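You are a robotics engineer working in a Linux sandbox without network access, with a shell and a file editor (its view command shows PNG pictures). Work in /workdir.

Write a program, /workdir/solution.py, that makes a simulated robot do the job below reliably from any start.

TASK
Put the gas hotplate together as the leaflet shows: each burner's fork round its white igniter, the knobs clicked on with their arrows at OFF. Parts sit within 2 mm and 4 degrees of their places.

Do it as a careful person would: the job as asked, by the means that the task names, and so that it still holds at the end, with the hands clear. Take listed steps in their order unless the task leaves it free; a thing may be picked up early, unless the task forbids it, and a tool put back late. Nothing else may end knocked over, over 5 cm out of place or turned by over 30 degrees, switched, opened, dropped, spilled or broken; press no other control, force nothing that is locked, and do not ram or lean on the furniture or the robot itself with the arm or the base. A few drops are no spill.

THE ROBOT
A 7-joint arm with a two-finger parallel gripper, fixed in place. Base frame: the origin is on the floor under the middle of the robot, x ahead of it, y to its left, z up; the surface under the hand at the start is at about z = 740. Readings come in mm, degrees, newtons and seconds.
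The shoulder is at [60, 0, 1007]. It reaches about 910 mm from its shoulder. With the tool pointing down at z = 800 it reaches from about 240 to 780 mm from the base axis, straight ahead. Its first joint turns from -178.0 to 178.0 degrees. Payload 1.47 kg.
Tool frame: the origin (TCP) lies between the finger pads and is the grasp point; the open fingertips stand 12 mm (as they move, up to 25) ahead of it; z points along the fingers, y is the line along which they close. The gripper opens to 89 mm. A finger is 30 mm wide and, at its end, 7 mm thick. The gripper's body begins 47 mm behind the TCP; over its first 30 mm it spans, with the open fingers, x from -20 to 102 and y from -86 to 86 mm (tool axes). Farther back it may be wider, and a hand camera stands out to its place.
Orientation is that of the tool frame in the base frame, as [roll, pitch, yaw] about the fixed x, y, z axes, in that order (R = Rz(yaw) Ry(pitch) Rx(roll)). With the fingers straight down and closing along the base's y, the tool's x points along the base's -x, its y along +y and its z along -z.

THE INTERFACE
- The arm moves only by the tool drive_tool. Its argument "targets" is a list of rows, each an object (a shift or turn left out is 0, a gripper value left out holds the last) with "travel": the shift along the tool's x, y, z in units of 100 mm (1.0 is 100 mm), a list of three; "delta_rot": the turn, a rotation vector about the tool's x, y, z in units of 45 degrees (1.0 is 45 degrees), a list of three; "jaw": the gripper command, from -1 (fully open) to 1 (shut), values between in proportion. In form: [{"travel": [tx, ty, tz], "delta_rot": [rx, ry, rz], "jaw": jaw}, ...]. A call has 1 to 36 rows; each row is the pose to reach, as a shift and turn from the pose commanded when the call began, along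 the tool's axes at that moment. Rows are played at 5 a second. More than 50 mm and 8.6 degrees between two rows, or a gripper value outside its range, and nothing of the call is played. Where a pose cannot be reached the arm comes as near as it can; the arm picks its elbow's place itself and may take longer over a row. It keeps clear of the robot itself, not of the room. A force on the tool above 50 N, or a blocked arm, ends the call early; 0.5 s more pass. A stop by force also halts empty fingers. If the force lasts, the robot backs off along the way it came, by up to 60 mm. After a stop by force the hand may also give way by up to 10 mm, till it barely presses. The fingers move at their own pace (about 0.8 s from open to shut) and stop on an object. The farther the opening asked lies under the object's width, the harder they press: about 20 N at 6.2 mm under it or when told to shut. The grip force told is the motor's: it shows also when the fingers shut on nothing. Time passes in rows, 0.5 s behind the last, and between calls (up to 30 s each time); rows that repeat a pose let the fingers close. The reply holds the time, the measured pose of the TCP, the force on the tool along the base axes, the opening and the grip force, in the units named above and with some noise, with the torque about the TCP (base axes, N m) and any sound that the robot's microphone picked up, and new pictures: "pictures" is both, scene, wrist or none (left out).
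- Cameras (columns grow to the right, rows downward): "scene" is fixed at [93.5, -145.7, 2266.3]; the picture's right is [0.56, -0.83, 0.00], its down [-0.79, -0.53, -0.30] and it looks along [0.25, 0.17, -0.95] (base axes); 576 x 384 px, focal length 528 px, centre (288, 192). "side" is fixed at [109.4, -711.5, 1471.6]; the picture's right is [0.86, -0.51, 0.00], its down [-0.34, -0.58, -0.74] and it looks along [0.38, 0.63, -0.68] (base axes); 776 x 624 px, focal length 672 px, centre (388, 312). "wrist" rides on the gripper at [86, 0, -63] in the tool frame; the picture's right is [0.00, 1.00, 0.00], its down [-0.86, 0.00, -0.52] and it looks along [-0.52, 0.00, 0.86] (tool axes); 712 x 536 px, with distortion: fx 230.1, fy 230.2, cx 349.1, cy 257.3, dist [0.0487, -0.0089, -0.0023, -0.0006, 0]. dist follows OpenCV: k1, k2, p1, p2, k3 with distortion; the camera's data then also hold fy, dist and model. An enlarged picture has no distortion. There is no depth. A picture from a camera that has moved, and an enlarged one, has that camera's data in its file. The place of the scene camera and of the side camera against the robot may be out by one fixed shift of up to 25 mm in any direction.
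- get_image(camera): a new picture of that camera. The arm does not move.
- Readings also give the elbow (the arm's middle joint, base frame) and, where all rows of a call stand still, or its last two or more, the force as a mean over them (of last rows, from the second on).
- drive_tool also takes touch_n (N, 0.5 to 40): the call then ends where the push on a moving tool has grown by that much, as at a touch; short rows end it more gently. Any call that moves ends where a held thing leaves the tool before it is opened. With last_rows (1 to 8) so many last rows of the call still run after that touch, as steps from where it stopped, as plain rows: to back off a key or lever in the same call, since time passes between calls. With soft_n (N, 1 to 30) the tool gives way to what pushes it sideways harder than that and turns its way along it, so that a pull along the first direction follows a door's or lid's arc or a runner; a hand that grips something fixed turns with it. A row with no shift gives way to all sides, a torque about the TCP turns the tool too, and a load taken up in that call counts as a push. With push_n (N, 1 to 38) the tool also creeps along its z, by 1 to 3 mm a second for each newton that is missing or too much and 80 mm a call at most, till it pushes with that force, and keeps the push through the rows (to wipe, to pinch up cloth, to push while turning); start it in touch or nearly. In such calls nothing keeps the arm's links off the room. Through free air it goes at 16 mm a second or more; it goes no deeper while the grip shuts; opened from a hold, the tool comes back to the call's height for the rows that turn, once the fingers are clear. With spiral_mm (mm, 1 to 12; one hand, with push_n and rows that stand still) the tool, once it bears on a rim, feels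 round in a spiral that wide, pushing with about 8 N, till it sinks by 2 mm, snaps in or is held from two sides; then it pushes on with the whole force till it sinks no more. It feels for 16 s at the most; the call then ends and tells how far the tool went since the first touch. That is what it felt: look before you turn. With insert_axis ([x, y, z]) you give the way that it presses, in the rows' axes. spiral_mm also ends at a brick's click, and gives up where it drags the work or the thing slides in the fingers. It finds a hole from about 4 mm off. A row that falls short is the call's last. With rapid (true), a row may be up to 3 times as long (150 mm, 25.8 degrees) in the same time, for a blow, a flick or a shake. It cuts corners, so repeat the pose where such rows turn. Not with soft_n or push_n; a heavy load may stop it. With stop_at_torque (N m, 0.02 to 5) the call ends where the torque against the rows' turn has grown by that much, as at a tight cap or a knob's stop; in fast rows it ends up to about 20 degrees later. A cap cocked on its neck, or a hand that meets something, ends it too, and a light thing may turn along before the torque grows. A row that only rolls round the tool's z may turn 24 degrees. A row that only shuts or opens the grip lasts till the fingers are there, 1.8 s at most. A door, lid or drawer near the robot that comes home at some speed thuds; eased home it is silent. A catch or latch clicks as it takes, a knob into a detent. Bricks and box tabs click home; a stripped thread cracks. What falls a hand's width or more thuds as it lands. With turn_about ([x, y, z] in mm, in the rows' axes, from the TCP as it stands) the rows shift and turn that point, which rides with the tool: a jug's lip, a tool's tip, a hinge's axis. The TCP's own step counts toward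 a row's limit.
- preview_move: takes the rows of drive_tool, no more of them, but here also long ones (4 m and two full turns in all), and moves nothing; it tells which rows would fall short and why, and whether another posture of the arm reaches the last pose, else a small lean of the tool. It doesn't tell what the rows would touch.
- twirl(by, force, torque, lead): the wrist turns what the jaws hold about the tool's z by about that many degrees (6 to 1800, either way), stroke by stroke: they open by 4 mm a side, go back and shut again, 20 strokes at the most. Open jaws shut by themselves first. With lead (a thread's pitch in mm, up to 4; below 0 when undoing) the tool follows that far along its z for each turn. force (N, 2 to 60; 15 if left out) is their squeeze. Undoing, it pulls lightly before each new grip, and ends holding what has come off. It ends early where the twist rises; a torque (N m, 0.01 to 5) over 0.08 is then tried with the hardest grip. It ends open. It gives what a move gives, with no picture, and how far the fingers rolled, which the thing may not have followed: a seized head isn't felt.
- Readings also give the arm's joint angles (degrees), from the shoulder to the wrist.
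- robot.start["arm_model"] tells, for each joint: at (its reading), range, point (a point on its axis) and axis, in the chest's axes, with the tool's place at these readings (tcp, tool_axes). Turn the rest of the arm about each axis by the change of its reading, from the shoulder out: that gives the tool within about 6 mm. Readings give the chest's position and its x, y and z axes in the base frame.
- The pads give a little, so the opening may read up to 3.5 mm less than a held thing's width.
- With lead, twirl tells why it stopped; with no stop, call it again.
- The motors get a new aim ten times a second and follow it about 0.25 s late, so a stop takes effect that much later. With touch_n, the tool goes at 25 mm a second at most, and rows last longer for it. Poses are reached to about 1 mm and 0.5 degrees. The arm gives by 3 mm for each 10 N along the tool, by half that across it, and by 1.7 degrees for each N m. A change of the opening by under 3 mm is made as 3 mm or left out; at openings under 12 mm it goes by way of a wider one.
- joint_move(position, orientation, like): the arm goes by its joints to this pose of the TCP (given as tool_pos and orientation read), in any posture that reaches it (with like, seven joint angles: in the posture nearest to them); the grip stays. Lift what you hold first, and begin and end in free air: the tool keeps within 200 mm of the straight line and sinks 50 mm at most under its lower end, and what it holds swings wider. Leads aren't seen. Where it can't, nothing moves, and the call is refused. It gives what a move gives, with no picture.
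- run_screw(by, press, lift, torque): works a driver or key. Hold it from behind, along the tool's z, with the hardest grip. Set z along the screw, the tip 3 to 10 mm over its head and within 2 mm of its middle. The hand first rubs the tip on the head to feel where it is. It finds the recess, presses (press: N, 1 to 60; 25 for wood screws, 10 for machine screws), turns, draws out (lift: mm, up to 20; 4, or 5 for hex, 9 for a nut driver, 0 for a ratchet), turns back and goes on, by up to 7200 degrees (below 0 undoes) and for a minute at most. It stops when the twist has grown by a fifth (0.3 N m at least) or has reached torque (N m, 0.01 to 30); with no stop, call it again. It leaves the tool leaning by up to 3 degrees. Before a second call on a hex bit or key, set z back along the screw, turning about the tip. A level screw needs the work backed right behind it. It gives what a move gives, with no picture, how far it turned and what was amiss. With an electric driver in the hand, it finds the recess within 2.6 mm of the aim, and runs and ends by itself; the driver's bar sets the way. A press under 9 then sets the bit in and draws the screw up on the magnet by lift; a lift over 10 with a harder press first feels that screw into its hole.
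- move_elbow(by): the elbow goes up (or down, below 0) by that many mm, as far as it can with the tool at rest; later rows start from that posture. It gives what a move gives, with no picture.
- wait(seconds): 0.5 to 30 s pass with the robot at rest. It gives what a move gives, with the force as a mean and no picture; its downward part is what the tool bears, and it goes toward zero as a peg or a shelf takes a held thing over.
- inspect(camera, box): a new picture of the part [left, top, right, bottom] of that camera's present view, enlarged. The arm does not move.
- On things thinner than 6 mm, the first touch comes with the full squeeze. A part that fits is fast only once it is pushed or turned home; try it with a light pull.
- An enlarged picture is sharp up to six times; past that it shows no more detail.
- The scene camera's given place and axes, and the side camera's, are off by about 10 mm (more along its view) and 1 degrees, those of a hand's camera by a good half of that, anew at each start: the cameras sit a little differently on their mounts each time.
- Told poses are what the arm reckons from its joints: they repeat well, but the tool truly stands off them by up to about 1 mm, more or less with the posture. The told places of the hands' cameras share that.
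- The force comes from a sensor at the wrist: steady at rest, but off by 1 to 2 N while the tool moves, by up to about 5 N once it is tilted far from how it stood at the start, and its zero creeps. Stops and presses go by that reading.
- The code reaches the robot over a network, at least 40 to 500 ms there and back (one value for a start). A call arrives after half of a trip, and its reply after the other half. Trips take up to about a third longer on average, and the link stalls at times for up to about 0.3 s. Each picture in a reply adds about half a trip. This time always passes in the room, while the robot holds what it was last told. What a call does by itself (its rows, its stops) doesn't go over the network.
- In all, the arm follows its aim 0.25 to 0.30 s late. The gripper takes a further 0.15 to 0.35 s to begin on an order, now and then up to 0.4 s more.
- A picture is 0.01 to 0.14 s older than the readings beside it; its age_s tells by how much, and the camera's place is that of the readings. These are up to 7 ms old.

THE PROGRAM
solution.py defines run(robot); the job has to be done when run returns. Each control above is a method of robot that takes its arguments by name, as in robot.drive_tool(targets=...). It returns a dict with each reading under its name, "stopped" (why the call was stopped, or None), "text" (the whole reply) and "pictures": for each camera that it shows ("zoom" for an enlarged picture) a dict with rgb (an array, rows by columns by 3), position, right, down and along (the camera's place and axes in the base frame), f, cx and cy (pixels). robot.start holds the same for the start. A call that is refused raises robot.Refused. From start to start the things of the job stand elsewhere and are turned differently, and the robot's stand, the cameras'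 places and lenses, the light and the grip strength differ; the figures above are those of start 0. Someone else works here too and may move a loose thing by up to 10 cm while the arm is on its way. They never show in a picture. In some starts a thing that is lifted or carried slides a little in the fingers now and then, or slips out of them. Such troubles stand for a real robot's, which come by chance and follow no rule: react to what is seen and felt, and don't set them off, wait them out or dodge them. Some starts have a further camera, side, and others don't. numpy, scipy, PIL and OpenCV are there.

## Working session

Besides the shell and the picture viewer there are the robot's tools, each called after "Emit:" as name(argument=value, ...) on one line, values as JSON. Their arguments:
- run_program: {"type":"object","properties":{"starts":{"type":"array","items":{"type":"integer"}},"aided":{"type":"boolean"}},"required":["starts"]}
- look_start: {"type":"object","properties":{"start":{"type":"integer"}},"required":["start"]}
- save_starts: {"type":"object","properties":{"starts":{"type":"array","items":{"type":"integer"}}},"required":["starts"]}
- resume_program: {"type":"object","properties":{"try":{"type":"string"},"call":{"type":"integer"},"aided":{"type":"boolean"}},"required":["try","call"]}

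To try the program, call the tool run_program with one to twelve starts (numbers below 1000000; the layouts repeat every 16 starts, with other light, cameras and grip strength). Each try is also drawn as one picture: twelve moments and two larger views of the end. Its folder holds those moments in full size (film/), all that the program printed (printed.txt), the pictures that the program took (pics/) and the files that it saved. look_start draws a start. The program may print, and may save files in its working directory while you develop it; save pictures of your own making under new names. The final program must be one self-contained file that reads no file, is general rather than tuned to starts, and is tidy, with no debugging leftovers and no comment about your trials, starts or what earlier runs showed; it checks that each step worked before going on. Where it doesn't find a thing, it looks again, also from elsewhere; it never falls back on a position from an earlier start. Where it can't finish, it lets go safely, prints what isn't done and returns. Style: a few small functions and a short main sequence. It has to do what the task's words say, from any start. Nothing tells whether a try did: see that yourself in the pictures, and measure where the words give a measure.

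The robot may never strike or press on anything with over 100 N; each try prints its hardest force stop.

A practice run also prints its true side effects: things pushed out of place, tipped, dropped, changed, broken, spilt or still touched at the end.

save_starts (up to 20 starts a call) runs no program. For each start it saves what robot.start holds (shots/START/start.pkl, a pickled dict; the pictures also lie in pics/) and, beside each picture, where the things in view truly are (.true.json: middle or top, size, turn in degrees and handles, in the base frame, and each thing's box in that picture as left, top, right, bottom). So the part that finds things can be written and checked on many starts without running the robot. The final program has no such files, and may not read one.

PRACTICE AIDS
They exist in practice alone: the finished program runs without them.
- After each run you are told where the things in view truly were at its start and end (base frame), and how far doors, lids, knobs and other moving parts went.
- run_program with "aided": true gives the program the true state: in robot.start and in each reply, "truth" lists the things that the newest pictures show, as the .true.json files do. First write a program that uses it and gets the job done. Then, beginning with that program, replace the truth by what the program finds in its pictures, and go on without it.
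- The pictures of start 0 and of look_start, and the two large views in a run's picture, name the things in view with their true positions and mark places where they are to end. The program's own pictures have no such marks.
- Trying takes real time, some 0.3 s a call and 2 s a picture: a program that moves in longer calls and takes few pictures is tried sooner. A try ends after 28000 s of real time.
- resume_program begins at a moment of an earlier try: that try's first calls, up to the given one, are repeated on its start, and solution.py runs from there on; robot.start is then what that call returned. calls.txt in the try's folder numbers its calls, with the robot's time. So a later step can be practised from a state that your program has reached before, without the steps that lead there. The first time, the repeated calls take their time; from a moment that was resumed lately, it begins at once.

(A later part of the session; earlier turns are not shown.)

```bash
cd /workdir && cat src/g_find.py src/g_hunt.py
```

```text
# ---------------------------------------------------------------- looking

def look_over_table(job, offset):
    side = np.sign(bearing(job.arm.pose)) or 1
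    views = []
    for angle in np.radians(np.array([50, 25, 0, -25, -50]) * side + offset):
        travel(job, hand_pose(SHOULDER + (420 * np.cos(angle), 420 * np.sin(angle), 55), 0, 35), WIDEST)
        views.append(job.eye.look())
    return views


def look_at(job, spot, points, distance, rolls):
    """Pictures of some points from above a spot, one for each roll of the hand."""
    poses = np.array([[hand_pose(spot, 0, tilt) @ frame(0, 0, 0, 0, 0, roll) @ frame(-25, 0, -distance) for roll in rolls]
                      for tilt in TILTS])
    views = []
    for pose in poses[np.argmin(strain(poses).max(axis=1) + 0.5 * TILTS)]:
        travel(job, pose, WIDEST)
        views.append(job.eye.look(points))
    return views


def square(spot, reach):
    return spot + reach * np.array([(x, y, 0) for x in (-1, 1) for y in (-1, 1)])


def look_round(job, spot, reach, distance):
    """Pictures from three sides of all that lies within reach of a spot."""
    return look_at(job, spot, square(spot, reach), distance, [-65, 0, 65] if wrist_roll(job.arm.aim) < 0 else [65, 0, -65])


def measure_hotplate(job, views):
    """Finds the hotplate and calibrates the hand camera on it."""
    base = find_hotplate(views, TABLE + DECK)
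    middle, views = apply(base, [np.r_[np.add(LARGE, SMALL) / 2, 0]])[0], []
    for roll, tilt, height in ((0, 32, 160), (-110, 0, 140), (-55, -20, 150), (0, 0, 130), (55, -20, 150), (110, 20, 150)):
        travel(job, hand_pose(middle + height * UP, roll, tilt))
        views.append(job.eye.look(extent(PLATE_EDGES, base, 15)))
    base, quality = calibrate(job.eye, views, base)
    if quality < 0.7:
        raise Trouble("the hotplate could not be measured")
    job.base, job.floor = base, base[2, 3] - DECK


def check_hotplate(job):
    """Measures the hotplate again by its sockets and stems. If it has been shifted, so has all that sits on it."""
    fittings, views = apply(job.base, np.insert(SOCKETS + STEMS, 2, 0, axis=1)), []
    for (at, _), roll in zip(PLATES, (-60, 60)):
        spot = apply(job.base, [(at[0], -40, 0)])[0]
        travel(job, hand_pose(spot + 170 * UP, roll), WIDEST)
        views += [job.eye.look(square(fitting, 30)) for fitting in fittings if norm(fitting - spot) < 175]
    middle = frame(*np.mean(SOCKETS + STEMS, axis=0))
    base, quality = max((fit(FITTING_EDGES, views, job.base, (size, size, 0, 0, 0, size / 4), middle) for size in (2, 9)),
                        key=lambda found: found[1])
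    if quality > 0.3 and norm(apply(base @ inv(job.base), fittings) - fittings, axis=1).max() > 1.5:
        for part in job.parts:
            if part.done:
                part.pose = base @ inv(job.base) @ part.pose
        job.base = base


def find_parts(job, views):
    """Notes where the loose parts lie on the table, largest first."""
    job.table, job.leaflet = table_and_leaflet(views, job.base)
    free = job.table.copy()
    for part in sorted(job.parts, key=lambda part: -part.radii[1]):
        part.pose = find_part(part, views, job.floor, free)
        part.lost = part.pose is None
        if not part.lost and part.period != 90:
            cv2.circle(free, cells(part.pose[:3, 3]), int(part.radii[1] + 6) // CELL, 0, -1)


def best_fit(part, views, guesses, spreads, pivot=np.eye(4), least=0.33):
    """The pose that the pictures confirm best, of those near the guesses. Earlier spreads are preferred."""
    fits = [(*fit(part.shape, views, guess, spread, pivot), rank) for guess in guesses for rank, spread in enumerate(spreads)]
    pose, quality, _ = max(fits, key=lambda found: found[1] - 0.04 * found[2])
    if quality < least:
        raise Trouble(f"the {part.name} is not where it should be")
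    return pose


def measure(job, part, *spreads):
    """Takes a picture of a part that lies about where it is thought to, and notes its true pose."""
    view = job.eye.look(extent(part.shape, part.pose, 16))
    part.pose = best_fit(part, [view], [part.pose], spreads)


def measure_turn(job, part):
    """Looks at a part from above to see how it is turned."""
    views = look_at(job, part.pose[:3, 3], extent(part.shape, part.pose, 26), 125, [0])
    part.pose = best_fit(part, views, [part.pose @ spin(turn) for turn in range(0, 360, 24)], [(4, 4, 0.3, 0, 0, 10)])


def measure_seated(job, part, view):
    """Notes the true pose of a part that should be on its seat."""
    turn = 2 * bool(part.period)
    part.pose = best_fit(part, [view], [part.pose], [(1.5, 1.5, 1.5, 2, 2, turn), (4, 4, 2.5, 6, 6, 2 * turn)], least=0.42)


def measure_load(job):
    """Notes how the part sits in the fingers; it may have slid or swung in them."""
    part = job.load
    view = job.eye.look(extent(part.shape, job.arm.pose @ job.held, 14))
    turn = 2 if part.period else 0.5
    spreads = (2, 0.7, 1.5, 2, 4, turn), (3, 0.7, 5, 6, 6, turn), (3, 0.7, 3, 2, 16, turn)
    job.held = inv(view.tool) @ best_fit(part, [view], [view.tool @ job.held], spreads, pinch(job))


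def pinch(job):
    """Where the pads press on the load, as a pose in its frame."""
    return inv(job.held) @ frame(0, 0, tip_depth(job.arm.width) - 8)


# ---------------------------------------------------------------- hunting for a part that may lie anyhow

LIKELY, SURE = 0.33, 0.55       # ratings of a find


def colour_layers(job, part, views):
    """For each picture an image of two layers: where the part's colour shows, and where anything can show.

    The colour counts less on other things that are known to have it."""
    deck = np.mgrid[-120:340:3, -194:116:3, 0:1].reshape(3, -1).T
    deck, depth = apply(job.base, deck), deck_depth(deck[:, :2])
    known = [deck[depth < (-1 if part.colour == "black" else -99)]]
    known += [apply(other.pose, other.points) for other in job.parts
              if other.colour == part.colour and other is not part and not other.lost]
    layers = []
    for view in views:
        colours = cv2.GaussianBlur(view.rgb, (0, 0), 0.7) / np.float32(view.table_colour)
        layer = tints(colours)[part.colour] * (1 - 0.6 * view.covered(np.vstack(known)))
        bare = deck[None, depth > 10][:, ::9]
        if part.colour == "white" and view.shows(bare).sum() > 50:
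            blueness = (colours[..., 2] - colours[..., 1]) / (colours[..., 2] + colours[..., 1] + 0.1)
            layer *= ramp(blueness - np.percentile(view.sample(blueness, bare)[view.shows(bare)], 40), 0.012, 0.035)
        layers.append(np.float32(np.dstack([layer, np.ones_like(layer)]) * view.unhidden()[..., None]))
    return layers


def likeness(part, poses, views, layers, scale):
    """For each pose, how well the part's colour fills its outline in the pictures, and ends there all round."""
    random = np.random.default_rng(0)
    outline = random.permutation(part.shape[part.shape[:, 5, 1] == BOTH])[:48]
    outline = outline[np.argsort(np.arctan2(outline[:, 0, 0], outline[:, 0, 1]))]
    face = apply(poses, random.permutation(part.face_points)[:32])
    total = 0
    for view, layer in zip(views, layers):
        rays = poses[:, :3, 3] - view.camera[:3, 3]
        pixel = np.median(norm(rays, axis=1)) / view.focal
        half = max(scale, 1.3 * pixel)
        layer = cv2.GaussianBlur(layer, (0, 0), 0.5 * half / pixel)
        points, across, _ = view.edges(outline, poses)
        fill, inner, outer = (view.sample(layer, at) for at in (face, points - half * across, points + half * across))
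        strength = view.contrast(points, across, 0, half)
        edge = strength / (strength + 40)
        rim = np.sqrt(inner[..., 0] * edge) * np.maximum(outer[..., 1] - outer[..., 0], edge * outer[..., 1])
        all_round = np.prod(rim.reshape(len(poses), 6, -1).mean(axis=2) + 0.1, axis=1) ** (1 / 6) - 0.1
        breadth = np.minimum(abs(np.sum(unit(rays) * poses[:, :3, 2], axis=1)) + part.face / part.radii[1] / 2, 1)
        total = total + (np.sqrt(fill[..., 0].mean(axis=1) * breadth) * np.maximum(all_round, 0)) ** 1.5
    return total ** (1 / 1.5)


def resting(part, poses, heights):
    """Near 1 for poses in which a part neither floats nor sticks in other things."""
    depth = depth_in(heights, apply(poses, part.points[::len(part.points) // 90]))
    floats, sticks = np.maximum(-depth.max(axis=1) - 4, 0), np.mean(np.clip(depth - 3, 0, 15), axis=1)
    return 1 / (1 + (floats / 12) ** 2 + (sticks / 3) ** 2)


def first_guesses(part, views, layers, heights, where, random):
    """Poses that bring some point of a part to where its colour shows. Most lie about flat, either way up."""
    spots = np.c_[MAP[where], heights[where]][random.integers(np.count_nonzero(where), size=(600, 600))]
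    spots[..., 2] += random.uniform(size=(600, 600)) ** 2 * (part.radii[1] * 1.5 + 20)
    seen = np.sum([view.sample(layer, spots) for view, layer in zip(views, layers)], axis=0).reshape(-1, 2)
    odds = np.float64(seen[:, 0] / (seen[:, 1] + 1)) ** 4 + 1e-12
    count = 16000
    spots = random.choice(spots.reshape(-1, 3), count, p=odds / odds.sum())
    tips = random.choice([0, 0, 0, 180, 180], count) + random.normal(size=count) * random.choice([2, 25, 60], count)
    poses = np.tile(np.eye(4), (count, 1, 1))
    angles = np.c_[random.uniform(0, 360, count), tips, random.uniform(0, 360, count)]
    poses[:, :3, :3] = Rotation.from_euler("zxz", angles, degrees=True).as_matrix()
    poses[:, :3, 3] = spots - apply(poses, random.choice(part.face_points, (count, 1)))[:, 0]
    return poses


def distinct(part, poses, scores, count):
    """The best of these poses, but few that are alike, or that crowd in one place."""
    order = np.argsort(-scores)
    middles = (poses @ part.middle)[:, :2, 3] / np.sqrt(part.radii[1])
    kinds = np.c_[middles / 2, poses[:, :3, 2] * 0.9].round()
    order = order[np.sort(np.unique(kinds[order], axis=0, return_index=True)[1])[:1000]]
    crowd = np.tril(norm(middles[order] - middles[order, None], axis=-1) < 5).sum(axis=1)
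    return order[np.argsort(-scores[order] / (crowd + 6))[:count]]


def hunt(job, part, views, where):
    """The likeliest poses of a part within a map, best first, by random trials that close in."""
    layers, heights = colour_layers(job, part, views), job.heights(2, [part])
    poses = first_guesses(part, views, layers, heights, where, job.random)
    for step, count in ((1, 300), (0.8, 200), (0.6, 120), (0.5, 80), (0.4, 50), (0.3, 30), (0.2, 20), (0.12, 20), (0, 20)):
        size = step * np.sqrt(part.radii[1])
        scores = likeness(part, poses, views, layers, np.clip(size, 1, 4)) * resting(part, poses, heights)
        best = distinct(part, poses, scores, count)
        if step == 0:
            return poses[best], scores[best]
        moves = job.random.normal(size=(4000, 6)) * size * np.r_[1, 1, 1, [70 / part.radii[1]] * 3]
        moves[:, 5] *= job.random.choice([1, 8], 4000)
        moves[:len(best)] = 0
        poses = poses[best][np.arange(4000) % len(best)] @ part.middle @ frames(moves) @ inv(part.middle)


def support(part, views, pose):
    """By how much the edges that the pictures confirm outweigh the others. A flame ring's teeth count as well."""
    _, _, offsets, weights = map(np.concatenate, zip(*[edge_offsets(part.shape, view, pose, 0.8) for view in views]))
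    total = np.sum(weights * (abs(offsets) < 0.4) - 0.3)
    view = max(views, key=lambda view: abs(unit(view.camera[:3, 3] - pose[:3, 3]) @ pose[:3, 2]))
    if part.colour == "brass" and (view.camera[:3, 3] - pose[:3, 3]) @ pose[:3, 2] > 0:
        angle, radius = np.radians(np.arange(0, 360, 0.5)), part.radii[1] - 1
        rim = apply(pose, [np.c_[radius * np.cos(angle), radius * np.sin(angle), 0 * angle + part.face]])
        teeth = abs(np.fft.rfft(np.log(view.colours(rim)[0, :, 0] + 20)))[11:60].max() / 360
        total *= np.clip(teeth / 0.06, 0.3, 3)
    return total


def identify(job, part, views, where):
    """A part's pose from close pictures, whichever way up and round it lies, and how sure that is."""
    spread = (2.5, 2.5, 2.5, 6, 6, 8 * bool(part.period))
    waist = frame(0, 0, np.mean(part.shape[part.shape[:, 5, 1] == BOTH, :4, 2]))
    flip = waist @ frame(0, 0, 0, 0, 180) @ inv(waist)
    layers, heights = colour_layers(job, part, views), job.heights(2, [part])

    def rated(guesses):
        poses, qualities = map(np.array, zip(*[fit(part.shape, views, guess, spread, part.middle) for guess in guesses]))
        ratings = qualities * np.sqrt(likeness(part, poses, views, layers, 1) * resting(part, poses, heights))
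        return poses[ratings.argmax()], ratings.max()

    guesses = hunt(job, part, views, where)[0][:4]
    pose, _ = rated([*guesses, *guesses @ flip])
    turns = range(0, 360, 20) if part.period == 360 else [0]
    sides = [rated([pose @ side @ spin(turn) for turn in turns]) for side in (np.eye(4), flip)]
    return max(sides, key=lambda found: support(part, views, found[0]) * (1 + 0.1 * found[0][2, 2]))


def likely_spots(job, part, views, where):
    """Up to three places, well apart, at which a part may lie."""
    spots = []
    for spot in (hunt(job, part, views, where)[0] @ part.middle)[:, :3, 3]:
        if all(norm(spot - other) > part.radii[1] / 2 + 25 for other in spots):
            spots.append(spot)
    return spots[:3]


def find_again(job, part):
    """Looks for a part round the place where it was last, then all over the table, and measures it however it lies."""
    where, reach = cv2.fillConvexPoly(job.table.copy(), job.hotplate_cells(), 1) > 0, part.radii[1]
    best, rating = None, 0
    for nearby in (True, False)[part.pose is None:]:
        if nearby:
            views = look_round(job, np.r_[part.pose[:2, 3], job.floor + DECK / 2], reach + 170, 210)
        else:
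            views = look_over_table(job, job.random.uniform(-12, 12))
        for spot in likely_spots(job, part, views, where):
            found = identify(job, part, look_round(job, spot, reach + 25, 125), norm(MAP - spot[:2], axis=-1) < reach + 50)
            best, rating = max((best, rating), found, key=lambda found: found[1])
            if rating > SURE:
                break
        if rating > LIKELY:
            part.pose, part.lost = best, False
            return
    raise Trouble(f"the {part.name} is not to be seen")
```

```bash
cd /workdir && cat src/h_handle.py src/i_main.py
```

```text
# ---------------------------------------------------------------- handling the parts

PLAY = 10        # the fingers open this much wider than a part
EMPTY = 0.7      # under this opening they hold nothing


def grip_costs(job, part, tools, width, leave_out):
    """How awkward tool poses are for taking or leaving a part. Each mishap adds some chance to the choice."""
    spots = apply(tools, hand_points(width + PLAY))
    clash = sum(weight * np.clip(depth_in(job.heights(margin, leave_out), spots) + 2, 0, 10).sum(axis=-1)
                for margin, weight in ((4, 1), (12, 0.1)))
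    chance = job.random.uniform(0, 3 * max(part.steps - 3, 0), clash.shape)
    return strain(tools) + strain(raised(tools, 70)) + clash + 0.03 * abs(wrist_roll(tools)) + chance


def plan(job, part, start, end, lifted=True):
    """The grip that suits the arm best at both ends of a move, the part's pose at the end, and the cost.

    Knobs, and parts that are held off their middle, are lifted only with the fingers about upright."""
    options = grips(part)
    stack = [other for other in job.parts if other.done and other.seat[:2] == part.seat[:2]]
    taking = grip_costs(job, part, start @ options, part.width, [part])
    putting = grip_costs(job, part, end @ options, part.width, stack + [part])
    total = taking[:, None] + putting + 0.7 * TILTS
    if lifted and (any(part.hold[:2]) or part.colour == "red"):
        total += TILTS ** 2 / (2 if part.period == 90 else 6)
    if part.period == 360 or not lifted:
        total[~np.eye(len(taking), dtype=bool)] = np.inf
    first, last, side, tilt = np.unravel_index(total.argmin(), total.shape)
    grip, end_grip = options[[first, last], side, tilt]
    return grip, end @ end_grip @ inv(grip), total.min()


def drawn_back(tool, by):
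    """A tool pose moved upward in the plane of the pads."""
    return frame(*by * unit(UP - tool[:3, 1] * tool[2, 1])) @ tool


def pick_up(job, part, grip, width):
    arm, turn = job.arm, 3 * bool(part.period)
    travel(job, drawn_back(part.pose @ grip, 60), width + PLAY)
    measure(job, part, (3, 3, 0.5, 0, 0, turn), (12, 12, 0.5, 0, 0, 3 * turn))
    tool = part.pose @ grip
    if not (arm.go(drawn_back(tool, 24), step=20) and arm.go(tool, step=3, touch_n=5)):
        raise Trouble(f"the fingers met something on their way to the {part.name}")
    arm.set_fingers(0)
    if not max(width - 4.5, EMPTY) < arm.width < width + 4:
        raise Trouble(f"the fingers did not close on the {part.name}")
    job.load, job.held, arm.heard = part, inv(arm.pose) @ part.pose, ""


def lift_clear(job):
    """Lifts a wide load, watching how it sags, until all of it hangs free."""
    heights = job.heights(6, [job.load])
    for _ in range(4):
        job.arm.insist(job.arm.go(raised(job.arm.aim, 45), step=10))
        measure_load(job)
        if depth_in(heights, apply(job.arm.pose @ job.held, job.load.points)).max() < -8:
            return


def let_go(job):
    """Opens the fingers and draws them clear: upward, or backward from a part that will topple towards them."""
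    arm = job.arm
    opening, clear = max(arm.width + 7, 14), drawn_back(arm.aim, 60)
    if job.load:
        job.load.pose = arm.pose @ job.held
        if lean(job.load.pose) > 30 and arm.width > EMPTY and job.load.period != 90:
            opening, clear = WIDEST, arm.aim @ frame(0, 0, -90)
    job.load = None
    arm.set_fingers(opening)
    arm.follow(between(arm.aim, clear, 12) + [clear] * 2)


def free_place(job):
    """The tool's pose for leaving the load on a free spot of the table, as nearly upright as the hand allows."""
    part, count = job.load, 3000
    room = cv2.distanceTransform(np.uint8(job.table & (job.heights(0, [part]) < job.floor + 1)), cv2.DIST_L2, 3) * CELL
    odds = np.minimum(np.float64(room), part.radii[1] + 50).ravel() ** 4
    spots = job.random.choice(len(odds), count, p=odds / odds.sum())
    middles = np.insert(MAP.reshape(-1, 2)[spots], 2, job.floor, axis=1)
    rolls, tilts = job.random.uniform((-130, -20), (130, 85), (count, 2)).T
    tools = np.array(list(map(hand_pose, middles, rolls, tilts)))
    tools[:, :3, 3] += middles - (tools @ job.held @ part.middle)[:, :3, 3]
    hand = np.vstack([hand_points(WIDEST), hand_points(WIDEST)[-125:] - 90 * UP])
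    load, hand = apply(tools @ job.held, part.points[::5]), apply(tools, hand)
    lifts = np.maximum(depth_in(job.heights(6, [part]), load).max(axis=1), depth_in(job.heights(20, [part]), hand).max(axis=1) + 2)
    tools[:, 2, 3] += lifts
    drops = load[..., 2].min(axis=1) + lifts - job.floor
    cramp = np.maximum(part.radii[1] + 60 - room.ravel()[spots], 0)
    return tools[np.argmin(lean(tools @ job.held) + drops + cramp / 2 + strain(tools) + strain(raised(tools, 120)))]


def put_down(job):
    """Puts what is still in the fingers on the table, and lets go."""
    arm = job.arm
    if job.load and arm.width > EMPTY:
        with suppress(Trouble):
            travel(job, raised(free_place(job), CLEARANCE))
        if arm.width > EMPTY:
            arm.go(raised(arm.aim, -200), step=3, touch_n=4)
    let_go(job)


def turning_grip(job, part):
    """The grip on a part's waist from which the hand can best turn it upright."""
    width, tilts = part.waist[3], np.radians(range(-20, 80, 5))
    choices = []
    for bite in (3, 6, 9):
        options = waist_grips(part, bite)
        options = options[lean(part.pose @ options) > 115]
        inside = apply(inv(options), part.points)
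        fouling = sum(np.all((inside > low) & (inside < high), axis=-1).sum(axis=1) for low, high in hand_boxes(width + PLAY / 2))
        upright = np.max(options[:, 2, :3] @ [np.sin(tilts), 0 * tilts, -np.cos(tilts)], axis=1)
        costs = grip_costs(job, part, part.pose @ options, width, [part]) + 10 * fouling + np.degrees(np.arccos(upright)) - 3 * bite
        choices.append((costs.min(), options[costs.argmin()]))
    return min(choices, key=lambda choice: choice[0])[1]


def lies_badly(job, part):
    """Whether a part lies so that its usual hold cannot well be taken."""
    cost = grip_costs(job, part, part.pose @ grips(part), part.width, [part]).min()
    return lean(part.pose) > 50 or (part.radii[1] < 60 and cost > 120)


def set_aside(job, part):
    """Takes a part, however it lies, and lays it on the table with its top up, or nearer to that."""
    if lies_badly(job, part):
        pick_up(job, part, turning_grip(job, part), part.waist[3])
    else:
        pick_up(job, part, plan(job, part, part.pose, job.seat(part))[0], part.width)
    if part.radii[1] > 60:
        lift_clear(job)
    put_down(job)
    part.lost = True


def handy_place(job, part):
    """A place to which the part can slide freely, and from which it is easily taken to its seat."""
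    heights, outline = job.heights(14, [part]), part.points * (1, 1, 0)
    shifts = [(0, 0)] + [way * np.array([np.cos(angle), np.sin(angle)]) for way in (40, 80, 120, 160, 200)
                         for angle in np.radians(bearing(part.pose) + 180 + np.array([-40, -20, 0, 20, 40]))]
    places = []
    for shift in shifts:
        swept = apply(np.array([frame(*share * np.array(shift)) for share in np.linspace(0.2, 1, 6)]) @ part.pose, outline)
        if not any(shift) or (depth_in(heights, swept).max() < 4 and job.on_table(swept)):
            places += [frame(*shift) @ part.pose @ spin(turn) for turn in ((0, 90) if part.colour == "red" else (0,))]
    return min(places, key=lambda place: plan(job, part, place, job.seat(part))[2] + 0.1 * norm(place[:2, 3] - part.pose[:2, 3]))


def make_handy(job, part):
    """Slides a part nearer, or turns it, if the arm cannot well take it to its seat as it lies on the table."""
    if part.pose[2, 3] > job.floor + 4 or lean(part.pose) > 4 or plan(job, part, part.pose, job.seat(part))[2] < 70:
        return
    place = handy_place(job, part)
    if not np.allclose(place, part.pose):
        grip, place, _ = plan(job, part, part.pose, place, lifted=False)
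        pick_up(job, part, grip, part.width)
        job.arm.follow(job.arm.path(raised(place, 1) @ inv(job.held), 10))
        let_go(job)
        measure(job, part, (4, 4, 0.5, 0, 0, 4 * bool(part.period)))


def landing(job, place, share=1):
    """The load's pose as it first meets its place: a grate may hang askew, and then lands on its far feet."""
    if job.load.period != 90:
        return place
    pose, side = job.arm.pose @ job.held, np.round(unit(pinch(job)[:2, 3]))
    sag = np.degrees(np.arcsin(pose[2, :2] @ side))
    feet = frame(*-side * (job.load.radii[1] + 1), 4)
    return place @ feet @ frame(0, 0, 0, *share * sag * np.cross([*side, 0], UP)) @ inv(feet)


def swing_level(job, place):
    """Sets a hanging grate's far feet into their sockets, then lowers its near side while it turns in the fingers."""
    arm, shares = job.arm, np.linspace(1, 0, 16)
    poses = np.array([landing(job, place, share) for share in shares])
    spots = (poses @ pinch(job))[:, :3, 3]
    tool = poses[0] @ inv(job.held)
    arm.go(raised(tool, -2), step=2, touch_n=3)
    slack = np.clip(arm.aim[2, 3] - tool[2, 3], 0, 3)
    tools = np.array([frame(*spot - spots[0] + share * slack * UP) @ tool for spot, share in zip(spots, shares)])
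    arm.follow(tools, touch_n=18)
    reached = norm(tools[:, :3, 3] - arm.pose[:3, 3], axis=1).argmin()
    job.held = inv(tools[reached]) @ poses[reached]


def offset_from(job, place):
    """How far the load is beside a place, and how far over it."""
    shift = (inv(place) @ job.arm.pose @ job.held)[:3, 3]
    return norm(shift[:2]), shift[2] - job.load.gap


def lower_on_to(job, place):
    """Lowers the load from over its place, by touch. Tells whether it has come to bear there."""
    arm = job.arm
    arm.insist(arm.go(raised(landing(job, place), job.load.entry + 2) @ inv(job.held), step=10))
    if lean(landing(job, place)) > 2.5:
        swing_level(job, place)
        if lean(landing(job, place)) > 5:
            return False
    touched = not arm.go(raised(place, -4) @ inv(job.held), step=2, touch_n=4) and "asked" in (arm.reply["stopped"] or "")
    if touched and offset_from(job, place)[1] > 4:
        arm.play([arm.aim] * 2, push_n=6, spiral_mm=3, insert_axis=(-UP @ arm.aim[:3, :3]).tolist())
    if arm.width < EMPTY:
        raise Trouble(f"the {job.load.name} slipped out")
    return max(offset_from(job, place)) < 4 or "snap" in arm.heard


def carry_to(job, place):
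    part, part.clicked = job.load, False
    for attempt in range(3):
        if part.radii[1] > 60 and (attempt == 0 or part.period == 90):
            lift_clear(job)
        travel(job, raised(landing(job, place), part.entry + 16) @ inv(job.held))
        measure_load(job)
        if lower_on_to(job, place):
            return
    raise Trouble(f"the {part.name} does not go on to its seat")


def press_home(job):
    arm = job.arm
    for force in (30, 40):
        arm.go(raised(arm.aim, -24), step=2, touch_n=force)
        job.load.clicked |= "snap" in arm.heard
        if job.load.clicked:
            return
    raise Trouble("the knob does not click on")


# ---------------------------------------------------------------- the job

MOST_STEPS = 16


def nearest_seat(job, part):
    """The part's seat, turned as nearly like the part as its shape allows."""
    turn = heading(inv(job.seat(part)) @ part.pose)
    return job.seat(part) @ spin(turn - wrap(turn, part.period) if part.period else turn)


def is_within(job, part, shift, turn):
    """Whether a part lies level on its seat, within this shift and turn."""
    error = values_of(inv(nearest_seat(job, part)) @ part.pose)
    return norm(error[:2]) < shift and abs(error[2]) < 2.5 and norm(error[3:5]) < 3 and abs(error[5]) < turn


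def is_seated(job, part):
    if part.colour == "red":
        return part.clicked and is_within(job, part, 3, 3)
    return is_within(job, part, 1.6 if part.steps < 8 else 2, 3)


def is_covered(job, part):
    return np.mean(depth_in(job.heights(2, [part]), apply(part.pose, part.face_points)) > 2) > 0.3


def review(job):
    """Looks whether the parts that show on the hotplate are still on their seats."""
    for part in sorted(job.parts, key=lambda part: part.seat[1::-1]):
        if part.done and not is_covered(job, part):
            view, = look_at(job, (part.pose @ part.middle)[:3, 3], extent(part.shape, part.pose, 16), 130, [0])
            try:
                measure_seated(job, part, view)
            except Trouble:
                part.lost = True
            part.done = not part.lost and is_seated(job, part)


def in_the_way(job, part):
    """The later parts that have to come off before a part can be brought on to its seat."""
    if part.lost or (is_within(job, part, 4, 12) and not lies_badly(job, part)):
        return []
    later = [other for other in job.parts[job.parts.index(part) + 1:] if other.pose is not None]
    return [other for other in later if other.pose[2, 3] > job.floor + DECK / 2
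            and norm((other.pose - job.seat(part))[:2, 3]) < other.radii[1] + part.radii[1]]


def put_on(job, part):
    """Takes a part to its seat, or shifts it there if it is nearly there; then measures where it has come to rest."""
    nearly = is_within(job, part, 4, 12)
    if not nearly:
        make_handy(job, part)
    grip, place, _ = plan(job, part, part.pose, nearest_seat(job, part) if nearly else job.seat(part), lifted=not nearly)
    pick_up(job, part, grip, part.width)
    if nearly:
        job.arm.go(place @ inv(job.held), step=1, touch_n=8)
    else:
        carry_to(job, place)
    if part.colour == "red":
        press_home(job)
    let_go(job)
    part.pose = place
    measure_seated(job, part, job.eye.look(extent(part.shape, place, 16)))


def advance(job, part, blocks):
    """One step with a part: finding it, taking it out of the way, turning it upright or putting it on."""
    if job.arm.is_twisted():
        untwist(job)
    if part.period == 360 and part.steps == 1 and not part.lost:
        measure_turn(job, part)
    if part.lost:
        check_hotplate(job)
        find_again(job, part)
        review(job)
    elif blocks or (lies_badly(job, part) and not is_within(job, part, 4, 12)):
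        set_aside(job, part)
    else:
        put_on(job, part)
    part.done = not part.lost and is_seated(job, part)


def assemble(job, parts):
    """Works on the first of these parts that is not on its seat, until there is none."""
    while part := next((part for part in parts if not part.done), None):
        blockers = in_the_way(job, part)
        part = [part, *blockers][-1]
        part.steps, part.done = part.steps + 1, False
        if part.steps > MOST_STEPS:
            raise Trouble(f"the {part.name} could not be put on")
        try:
            advance(job, part, bool(blockers))
            if all(part.done for part in parts):
                review(job)
        except Trouble as trouble:
            print(f"Trying again: {trouble}")
            part.lost, part.done = True, False
            put_down(job)


def survey(job):
    for offset in (0, 12, -12):
        with suppress(Trouble):
            views = look_over_table(job, offset)
            measure_hotplate(job, views)
            return find_parts(job, views)
    raise Trouble("the hotplate was not found")


def run(robot):
    job = Job(robot)
    try:
        survey(job)
        assemble(job, job.parts[:10])       # the burners are checked before the grates cover them
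        assemble(job, job.parts)
        print("The hotplate is put together.")
    except Trouble as trouble:
        print(f"Stopped: {trouble}. Not in place:", ", ".join(part.name for part in job.parts if not part.done))
    with suppress(Trouble):
        put_down(job)
```

```bash
cd /workdir && cat dbg/log.py; echo ------; cat dbg/drop.py; echo -----; cat rec.sh lg.sh; echo ----; cat t34.py; ls runs runs/* | head -80; cat dev.py
```

```text
import pickle, traceback
np.set_printoptions(precision=1,suppress=True,linewidth=200)
_G=globals(); _L=[]; _T=[]; _J=[None]; _ctx=['']
def _say(*a): _T.append(' '.join(str(x) for x in a))
def _wrap(name,after=None,tag=True):
    if name not in _G: return
    f=_G[name]
    def g(*a,**k):
        old=_ctx[0]
        if tag: _ctx[0]=name
        try: r=f(*a,**k)
        except Trouble as t:
            if not hasattr(t,'said'): t.said=1; _say('!!',name,t)
            raise
        finally: _ctx[0]=old
        if after: after(r,*a,**k)
        return r
    _G[name]=g
_look=Eye.look
class _Spy:
    def __init__(s,r): s.r=r; s.last={}
    def __getattr__(s,k): return getattr(s.r,k)
    def inspect(s,**k):
        s.last=s.r.inspect(**k); return s.last
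def _true(pose,name):
    t=[t for t in _L[-1]['truth'] or [] if t['name']==name]
    if not t: return None,None
    h={'drip':7,'large burner body':15.6,'small burner body':14.5,'crown':10.5,'flame ring':8.5,'disc':7,'cap':7,'grate':33.8,'knob':13.6}
    c=apply(pose,[(0,-6.05*('body' in name),[v for k,v in h.items() if k in name][0])])[0]
    return min(t,key=lambda t:norm(c-t['centre'])),c
def _truth(pose,name):
    t,c=_true(pose,name); tilt=np.degrees(np.arccos(np.clip(pose[2,2],-1,1)))
    if not t: return 'tilt %.0f'%tilt
    return 'ERR %s tilt %.0f/%s'%(c-t['centre'],tilt,t.get('tilt'))+(' yaw %.1f'%wrap(heading(pose)-t['yaw'],90) if any(k in name for k in('body','knob','grate')) else '')
def look(self,points=None):
    v=_look(self,points); v.n=len(_L); j=_J[0]
    _L.append(dict(tag=_ctx[0],jpg=cv2.imencode('.png',v.rgb.astype(np.uint8))[1],focal=v.focal,centre=v.centre,tool=v.tool,width=v.width,told=self.told_mount,mount=self.mount,fits=[],truth=self.robot.last.get('truth'),time=self.robot.last.get('time'),
       base=j.base if j else None,part=_J[1] if len(_J)>1 else None,table_colour=v.table_colour,parts=[(p.pose,p.done,p.lost) for p in j.parts] if j else None,index=_J[2] if j else None,held=j.held if j else None))
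    return v
Eye.look=look
_fit=fit
def fit(shape,views,pose,spread,pivot=np.eye(4)):
    r=_fit(shape,views,pose,spread,pivot); _L[views[-1].n]['fits'].append(dict(prior=pose,pose=r[0],q=r[1],spread=spread,pivot=pivot,n=len(shape))); return r
def _best(pose,name):
    f=min(_L[-1]['fits'],key=lambda f:norm(f['pose']-pose)); _L[-1]['chosen']=f
    return '#%d q%.2f s%g d%s'%(len(_L)-1,f['q'],max(f['spread'][:5]),values_of(inv(f['prior']@f['pivot'])@f['pose']@f['pivot']))+' '+_truth(pose,name)
_play=Arm.play
def play(self,poses,opening=None,**o):
    ok=_play(self,poses,opening,**o); r=self.reply
    extra={k:v for k,v in r.items() if k not in('stopped','text','time','tool_pos','orientation','ft_force','torque','width','gripper_force','joint angles','elbow','chest position','chest axes','pictures','truth')}
    extra={k:v for k,v in extra.items() if not k.startswith(('joints allow','mean','stopped in','stops so'))}
    st=(r['stopped'] or '').replace('stopped in row','@').replace(': the force on the tool changed by as much as was asked',' TOUCH').split('; the commanded')[0]
    _say('   .',_ctx[0],len(poses),{k:v for k,v in o.items() if k!='insert_axis'} or '',opening,'ok' if ok else 'NO',r['tool_pos'],'e',self.pose[:3,3]-poses[-1][:3,3],'F',r['ft_force'],'w',r['width'],'G',r['gripper_force'],'J',np.round(r['joint angles']).astype(int),st,extra or '','t',r['time'])
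    return ok
Arm.play=play
_wrap('best_fit',lambda r,p,*a,**k:_say('  fit',_ctx[0],p.name if _ctx[0]=='review' else '',_best(r,p.name),r[:3,3]),False)
_wrap('plan',lambda r,j,p,s,*a,**k:_ctx[0]=='put_on' and _say('  plan tilt %.0f roll %.0f -> %.0f cost %.0f'%(180-lean(r[0]),wrist_roll(s@r[0]),wrist_roll(r[1]@r[0]),r[2]),k or ''),False)
_wrap('handy_place',lambda r,j,p:_say('  handy',r[:2,3]-p.pose[:2,3],'%.0f'%wrap(heading(r)-heading(p.pose))))
_wrap('carry_to',lambda r,j,p,*a:_say('  down',values_of(inv(p)@j.arm.pose@j.held)))
_wrap('put_on',lambda r,j,p:_say('  seated',is_seated(j,p),values_of(inv(nearest_seat(j,p))@p.pose)))
_wrap('untwist',lambda r,j:_say('  untwist',np.round(j.arm.reply['joint angles']),j.arm.reply['stopped']))
_wrap('identify',lambda r,j,p,*a:_say('  cand #%d'%(len(_L)-1),r[0][:3,3],'r %.2f'%r[1],_truth(r[0],p.name)))
_wrap('find_again',lambda r,j,p:_say('  REFOUND #%d'%(len(_L)-1),p.pose[:3,3],_truth(p.pose,p.name)))
_wrap('measure_hotplate',lambda r,j,*a:_say('base',values_of(j.base),values_of(inv(j.eye.told_mount)@j.eye.mount)))
_wrap('check_hotplate',lambda r,j:_say('  hotplate',values_of(j.base),[('%.2f'%f['q'],values_of(inv(f['prior']@f['pivot'])@f['pose']@f['pivot'])[[0,1,5]]) for f in _L[-1]['fits']]))
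_wrap('review',lambda r,j:_say('  REVIEW open:',[p.name for p in j.parts[:max([k for k,p in enumerate(j.parts) if p.steps])+1] if not p.done]))
_wrap('turning_grip',lambda r,j,p:_say('  TURN grip tool lean %.0f roll %.0f'%(180-lean(p.pose@r),wrist_roll(p.pose@r))))
_wrap('free_place',lambda r,j:_say('  ASIDE',r[:3,3],'tool %.0f roll %.0f part lean %.0f drop %.0f'%(180-lean(r),wrist_roll(r),lean(r@j.held),apply(r@j.held,j.load.points)[:,2].min()-j.floor)))
_wrap('find_parts',lambda r,j,*a:_say('found',[None if p.pose is None else p.pose[:2,3].round().astype(int).tolist() for p in j.parts]))
for _n in('travel','pick_up','let_go','press_home','look_over_table','make_handy','measure','measure_turn','measure_load','swing_level','put_down','lift_clear','set_aside'): _wrap(_n)
_advance=advance
def advance(j,p,b):
    if _J[2:]!=[j.parts.index(p)]: _say('==',p.name)
    _J[:]=[j,p.name,j.parts.index(p)]; return _advance(j,p,b)
_run=run
def run(robot):
    try: _run(_Spy(robot))
    except Exception: print(traceback.format_exc()); _say(traceback.format_exc())
    pickle.dump(_L,open('log.pkl','wb')); open('log.txt','w').write('\n'.join(_T)+'\n')
------

# lets each part go once on its way, mostly over or next to the hotplate
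class _Skip(Exception): pass
_rng=np.random.default_rng(); _dropped=set()
_travel=travel
def travel(job,goal,opening=None):
    arm=job.arm; part=job.load
    if part is None or part in _dropped or _ctx[0]!='set_down': return _travel(job,goal,opening)
    _dropped.add(part); got=[]
    arm.follow=lambda rows,*a,**k:got.extend(rows) or True
    _travel(job,goal,opening); del arm.follow
    at=apply(inv(job.base),(np.array(got)@job.held)[:,:3,3])[:,:2]
    rim=np.minimum(at-OUTLINE[0],OUTLINE[2]-at).min(axis=1)
    first=int(np.argmax(rim>-part.radii[1]-15)); k=int(_rng.integers(first,len(got)-2))
    if k>30: arm.follow(got[:k-20]); got=got[k-20:]; k=20
    rows=got[:k+3]; steps=values_of(inv(arm.aim)@np.array(rows)); jaw=float(1-2*max(part.width+6,14)/WIDEST)
    T=[{"travel":(s[:3]/100).tolist(),"delta_rot":(s[3:]/45).tolist(),**({'jaw':jaw} if i>=k else {})} for i,s in enumerate(steps)]
    arm.note(arm.robot.drive_tool(targets=T)); arm.aim=arm.pose; arm.width=0
    _say('  DROP at',(got[k]@job.held)[:3,3],'rim %.0f'%rim[min(k,len(rim)-1)])
    raise Trouble('dropped on purpose')
_again=find_again
def find_again(job,part):
    try: _again(job,part)
    finally:
        t=_true(part.pose,part.name)[0] if part.pose is not None else None
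        _say('  TRUE',t and (t['centre'],t['tilt']))
        if t and t['tilt']>45 and 'turn_over' not in _G:
            c=np.array(t['centre']); _ctx[0]='flipped'
            look_at(job,c,c+(part.radii[1]+20)*np.array([(x,y,z) for x in(-1,1) for y in(-1,1) for z in(-.3,.3)]),125,[-65,0,65])
            part.pose=frame(*c); raise _Skip()
_mount2=mount
def mount(j,p):
    try: _mount2(j,p)
    except (_Skip,Trouble) as e: _say('  SKIPPED',p.name,repr(e)); j.load=None
ATTEMPTS=4
-----
#!/bin/bash
for d in runs/$1*; do echo "--- $d"; grep -E "^==|DROP|REFOUND|TRUE|!!|SKIP|seated" $d/log.txt | grep -v "on purpose" | sed -E -e 's/ +/ /g' -e 's/REFOUND (#[0-9]+) \[[^]]*\]/F\1/' -e 's/DROP at \[[^]]*\]/D/' -e 's/TRUE \(\[([0-9-]+)\.0, ([0-9-]+)\.0, ([0-9]+)\.0\], ([0-9]+)\)/T(\1,\2,\3 \4)/' -e 's/ seated True.*/ OK/' -e 's/ seated False/ BAD/' -e 's/the arm did not get to its goal: //' -e 's/; the commanded.*//' -e 's/SKIPPED.*/SKIP/' -e 's/the (large|small|inner|black|red) [a-z]+( (ring|body|crown|disc|cap|knob))? //' -e 's/stopped in row/@/' | tr -d '\n' | sed 's/==/\n/g' | cut -c1-${2:-330}; done
#!/bin/bash
# lg.sh RUNDIR_PREFIX 'from' 'to'
awk "/$2/{f=1} f{print} f&&/$3/&&!/$2/{exit}" runs/$1*/log.txt | sed -e 's/ J \[[^]]*\]//' -e 's/  */ /g' -e "s/'//g" | cut -c1-${4:-230}
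----
# bias of measurements and placings, in the camera's direction
from dev import *
import collections
H={'drip':7,'large burner body':15.6,'small burner body':14.5,'crown':10.5,'flame ring':8.5,'disc':7,'cap':7,'grate':33.8,'knob':13.6}
def cen(p,P): return apply(P,[(0,-6.05*('body' in p.name),[b for a,b in H.items() if a in p.name][0])])[0]
Q=collections.defaultdict(list); B=[]; ALL=[]
for d in sorted(sum([glob.glob(f'runs/{r}_*') for r in sys.argv[1:]],[])):
    V=load_run(d[5:]); base=V[-1].base
    hp=[t for v in V[:11] for t in v.log['truth'] or [] if 'hotplate' in t['name']]
    if not hp: continue
    B.append(apply(inv(base),[hp[0]['centre']])[0]); ALL.append((d,base,hp[0]['centre']))
B=np.array(B); mid=B.mean(0); print('hotplate middle in its frame',mid,'sd',B.std(0))
for d,base,c in ALL:
    V=load_run(d[5:]); off=c-apply(base,[mid])[0]; off[2]=0
    for v in V:
        f=v.fit
        if not f or v.part is None or v.tag not in('measure','put_on','advance','','review','measure_load'): continue
        kind='load' if v.tag=='measure_load' else 'review' if v.tag=='review' else 'seat' if f['spread'][2] in(1.5,2.5) else None
        if not kind: continue
        p=[q for q in PARTS.values() if len(q.shape)==f['n'] and (kind=='review' or q is v.part)]
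        if not p: continue
        p=min(p,key=lambda q:norm(apply(base,[q.seat])[0]-f['pose'][:3,3])); t=true_of(v,p.name,f['pose'][:3,3])
        if t is None or t['tilt']>4: continue
        seat=min((base@frame(*q.seat) for q in leaflet_parts() if q.name==p.name),key=lambda s:norm(s[:3,3]-f['pose'][:3,3]))
        x=unit(v.tool[:3,0]*(1,1,0)); R=np.array([x,np.cross(UP,x),UP]); tc=t['centre']-off
        e=R@(cen(p,f['pose'])-tc); pl=R@(tc-cen(p,seat))
        if norm(e)<4 and (kind=='load' or norm(pl)<4): Q[p.name,kind].append(np.r_[e,pl[:2]])
for k in sorted(Q,key=lambda k:(k[1],list(PARTS).index(k[0]))):
    q=np.array(Q[k]); print('%-18s %-6s n%2d meas-true'%(*k,len(q)),q.mean(0)[:3].round(1),'sd',q.std(0)[:2].round(1),*(('true-seat',q.mean(0)[3:].round(1),'sd',q.std(0)[3:].round(1),'max %.1f'%norm(q[:,3:],axis=1).max()) if k[1]!='load' else ()))
runs:
002_start1
003_start1
004_start1
005_start1
006_start1
007_start1
008_start1
009_start16
009_start21
010_start18
010_start19
010_start20
010_start22
010_start25
010_start29
010_start30
010_start43
011_start17
012_start17
012_start18
013_start27
014_start43
015_start18
015_start21
015_start22
015_start25
015_start29
015_start43
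016_start22
016_start23
016_start24
016_start26
017_start100
017_start101
017_start102
017_start103
017_start104
017_start105
017_start106
017_start107
017_start108
017_start109
017_start110
017_start111
018_start100
018_start101
018_start109

runs/002_start1:
pics

runs/003_start1:
calls.txt
film
film.png
pics
printed.txt
solution.py

runs/004_start1:
calls.txt
film
film.png
pics
printed.txt
solution.py

runs/005_start1:
calls.txt
film
film.png
log.pkl
pics
printed.txt
solution.py

runs/006_start1:
calls.txt
film
import glob,json,pickle,cv2,numpy as np,types,sys
from sheet import sheet
S=types.ModuleType('S'); sys.modules['S']=S
exec(''.join(open(f).read() for f in sorted(glob.glob('/workdir/src/[a-y]*.py'))),S.__dict__)
globals().update({k:v for k,v in S.__dict__.items() if not k.startswith('__')})
class FakeArm: width=88.7
class FakeEye:
    def __init__(s,told,mount=None): s.told_mount=told; s.mount=told if mount is None else mount; s.arm=FakeArm()
def eye_of(start):
    a=FakeArm(); S.Arm.note(a,start); return FakeEye(inv(a.pose)@told_pose(start['pictures']['wrist']))
def overlay(v,shape,pose,im=None,col=(0,255,0),gamma=1):
    if im is None: im=np.ascontiguousarray((255*(v.rgb[...,::-1]/255)**gamma).astype(np.uint8))
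    P,n,f=v.edges(shape,pose); ok=v.shows(P)&f
    for u in v.pixels(P)[ok]: cv2.circle(im,(int(round(u[0]*16)),int(round(u[1]*16))),18,col,-1,cv2.LINE_AA,4)
    return im
def txt(im,t,y=22):
    cv2.putText(im,t,(4,y),0,.7,(0,0,0),4); cv2.putText(im,t,(4,y),0,.7,(0,255,255),1); return im
np.set_printoptions(precision=2,suppress=True,linewidth=170)
PARTS={p.name:p for p in leaflet_parts()}
class LazyView(View):
    @property
    def rgb(s):
        if s.key not in _cache:
            if len(_cache)>16: _cache.pop(next(iter(_cache)))
            _cache[s.key]=cv2.imdecode(s.log['jpg'],1).astype(np.float32)
        return _cache[s.key]
_cache={}
import functools
@functools.lru_cache(2)
def load_run(d):
    L=pickle.load(open(glob.glob(f'/workdir/runs/{d}*/log.pkl')[0],'rb')); out=[]
    eye=FakeEye(L[0]['told'],L[-1]['mount'])
    for k,l in enumerate(L):
        v=LazyView.__new__(LazyView); v.key=(d,k); v.focal=l['focal']; v.centre=l['centre']; v.tool=l['tool']; v.width=l['width']; v.eye=eye
        v.table_colour=l.get('table_colour',np.array([70.,95,130])); v.log=l; v.tag=l['tag']; v.part=PARTS.get(l['part']); v.base=l['base']; v.fits=l['fits']; v.n=k; v.fit=l.get('chosen') or (max(l['fits'],key=lambda f:f['q']) if l['fits'] else None); out.append(v)
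    return out
def show(V,ids,cols=4,w=2000,gamma=.8,out='v/a.png'):
    ims=[]
    for k in ids:
        v=V[k]; im=np.ascontiguousarray((255*(v.rgb[...,::-1]/255)**gamma).astype(np.uint8))
        if v.fit:
            sh=S.FITTING_EDGES if v.fit['n']==len(S.FITTING_EDGES) else v.part.shape if v.part is not None else None
            if sh is not None: overlay(v,sh,v.fit['pose'],im)
        ims.append(txt(im,'%d %s %s'%(k,v.tag,'%.2f'%v.fit['q'] if v.fit else '')))
    cv2.imwrite(out,sheet(ims,cols,w))

def fake_job(v):
    j=Job.__new__(Job); j.parts=leaflet_parts(); j.base=v.base; j.floor=v.base[2,3]-DECK; j.leaflet=np.zeros(MAP.shape[:2]); j.table=np.ones(MAP.shape[:2],np.uint8); j.load=None; j.eye=v.eye; j.random=np.random.default_rng(0)
    for p,(pose,done,lost) in zip(j.parts,v.log.get('parts') or []): p.pose,p.done,p.lost=pose,done,lost
    return j
def true_of(v,name,near):
    t=[t for t in v.log['truth'] or [] if t['name']==name]
    return min(t,key=lambda t:norm(near[:2]-t['centre'][:2])) if t else None
```

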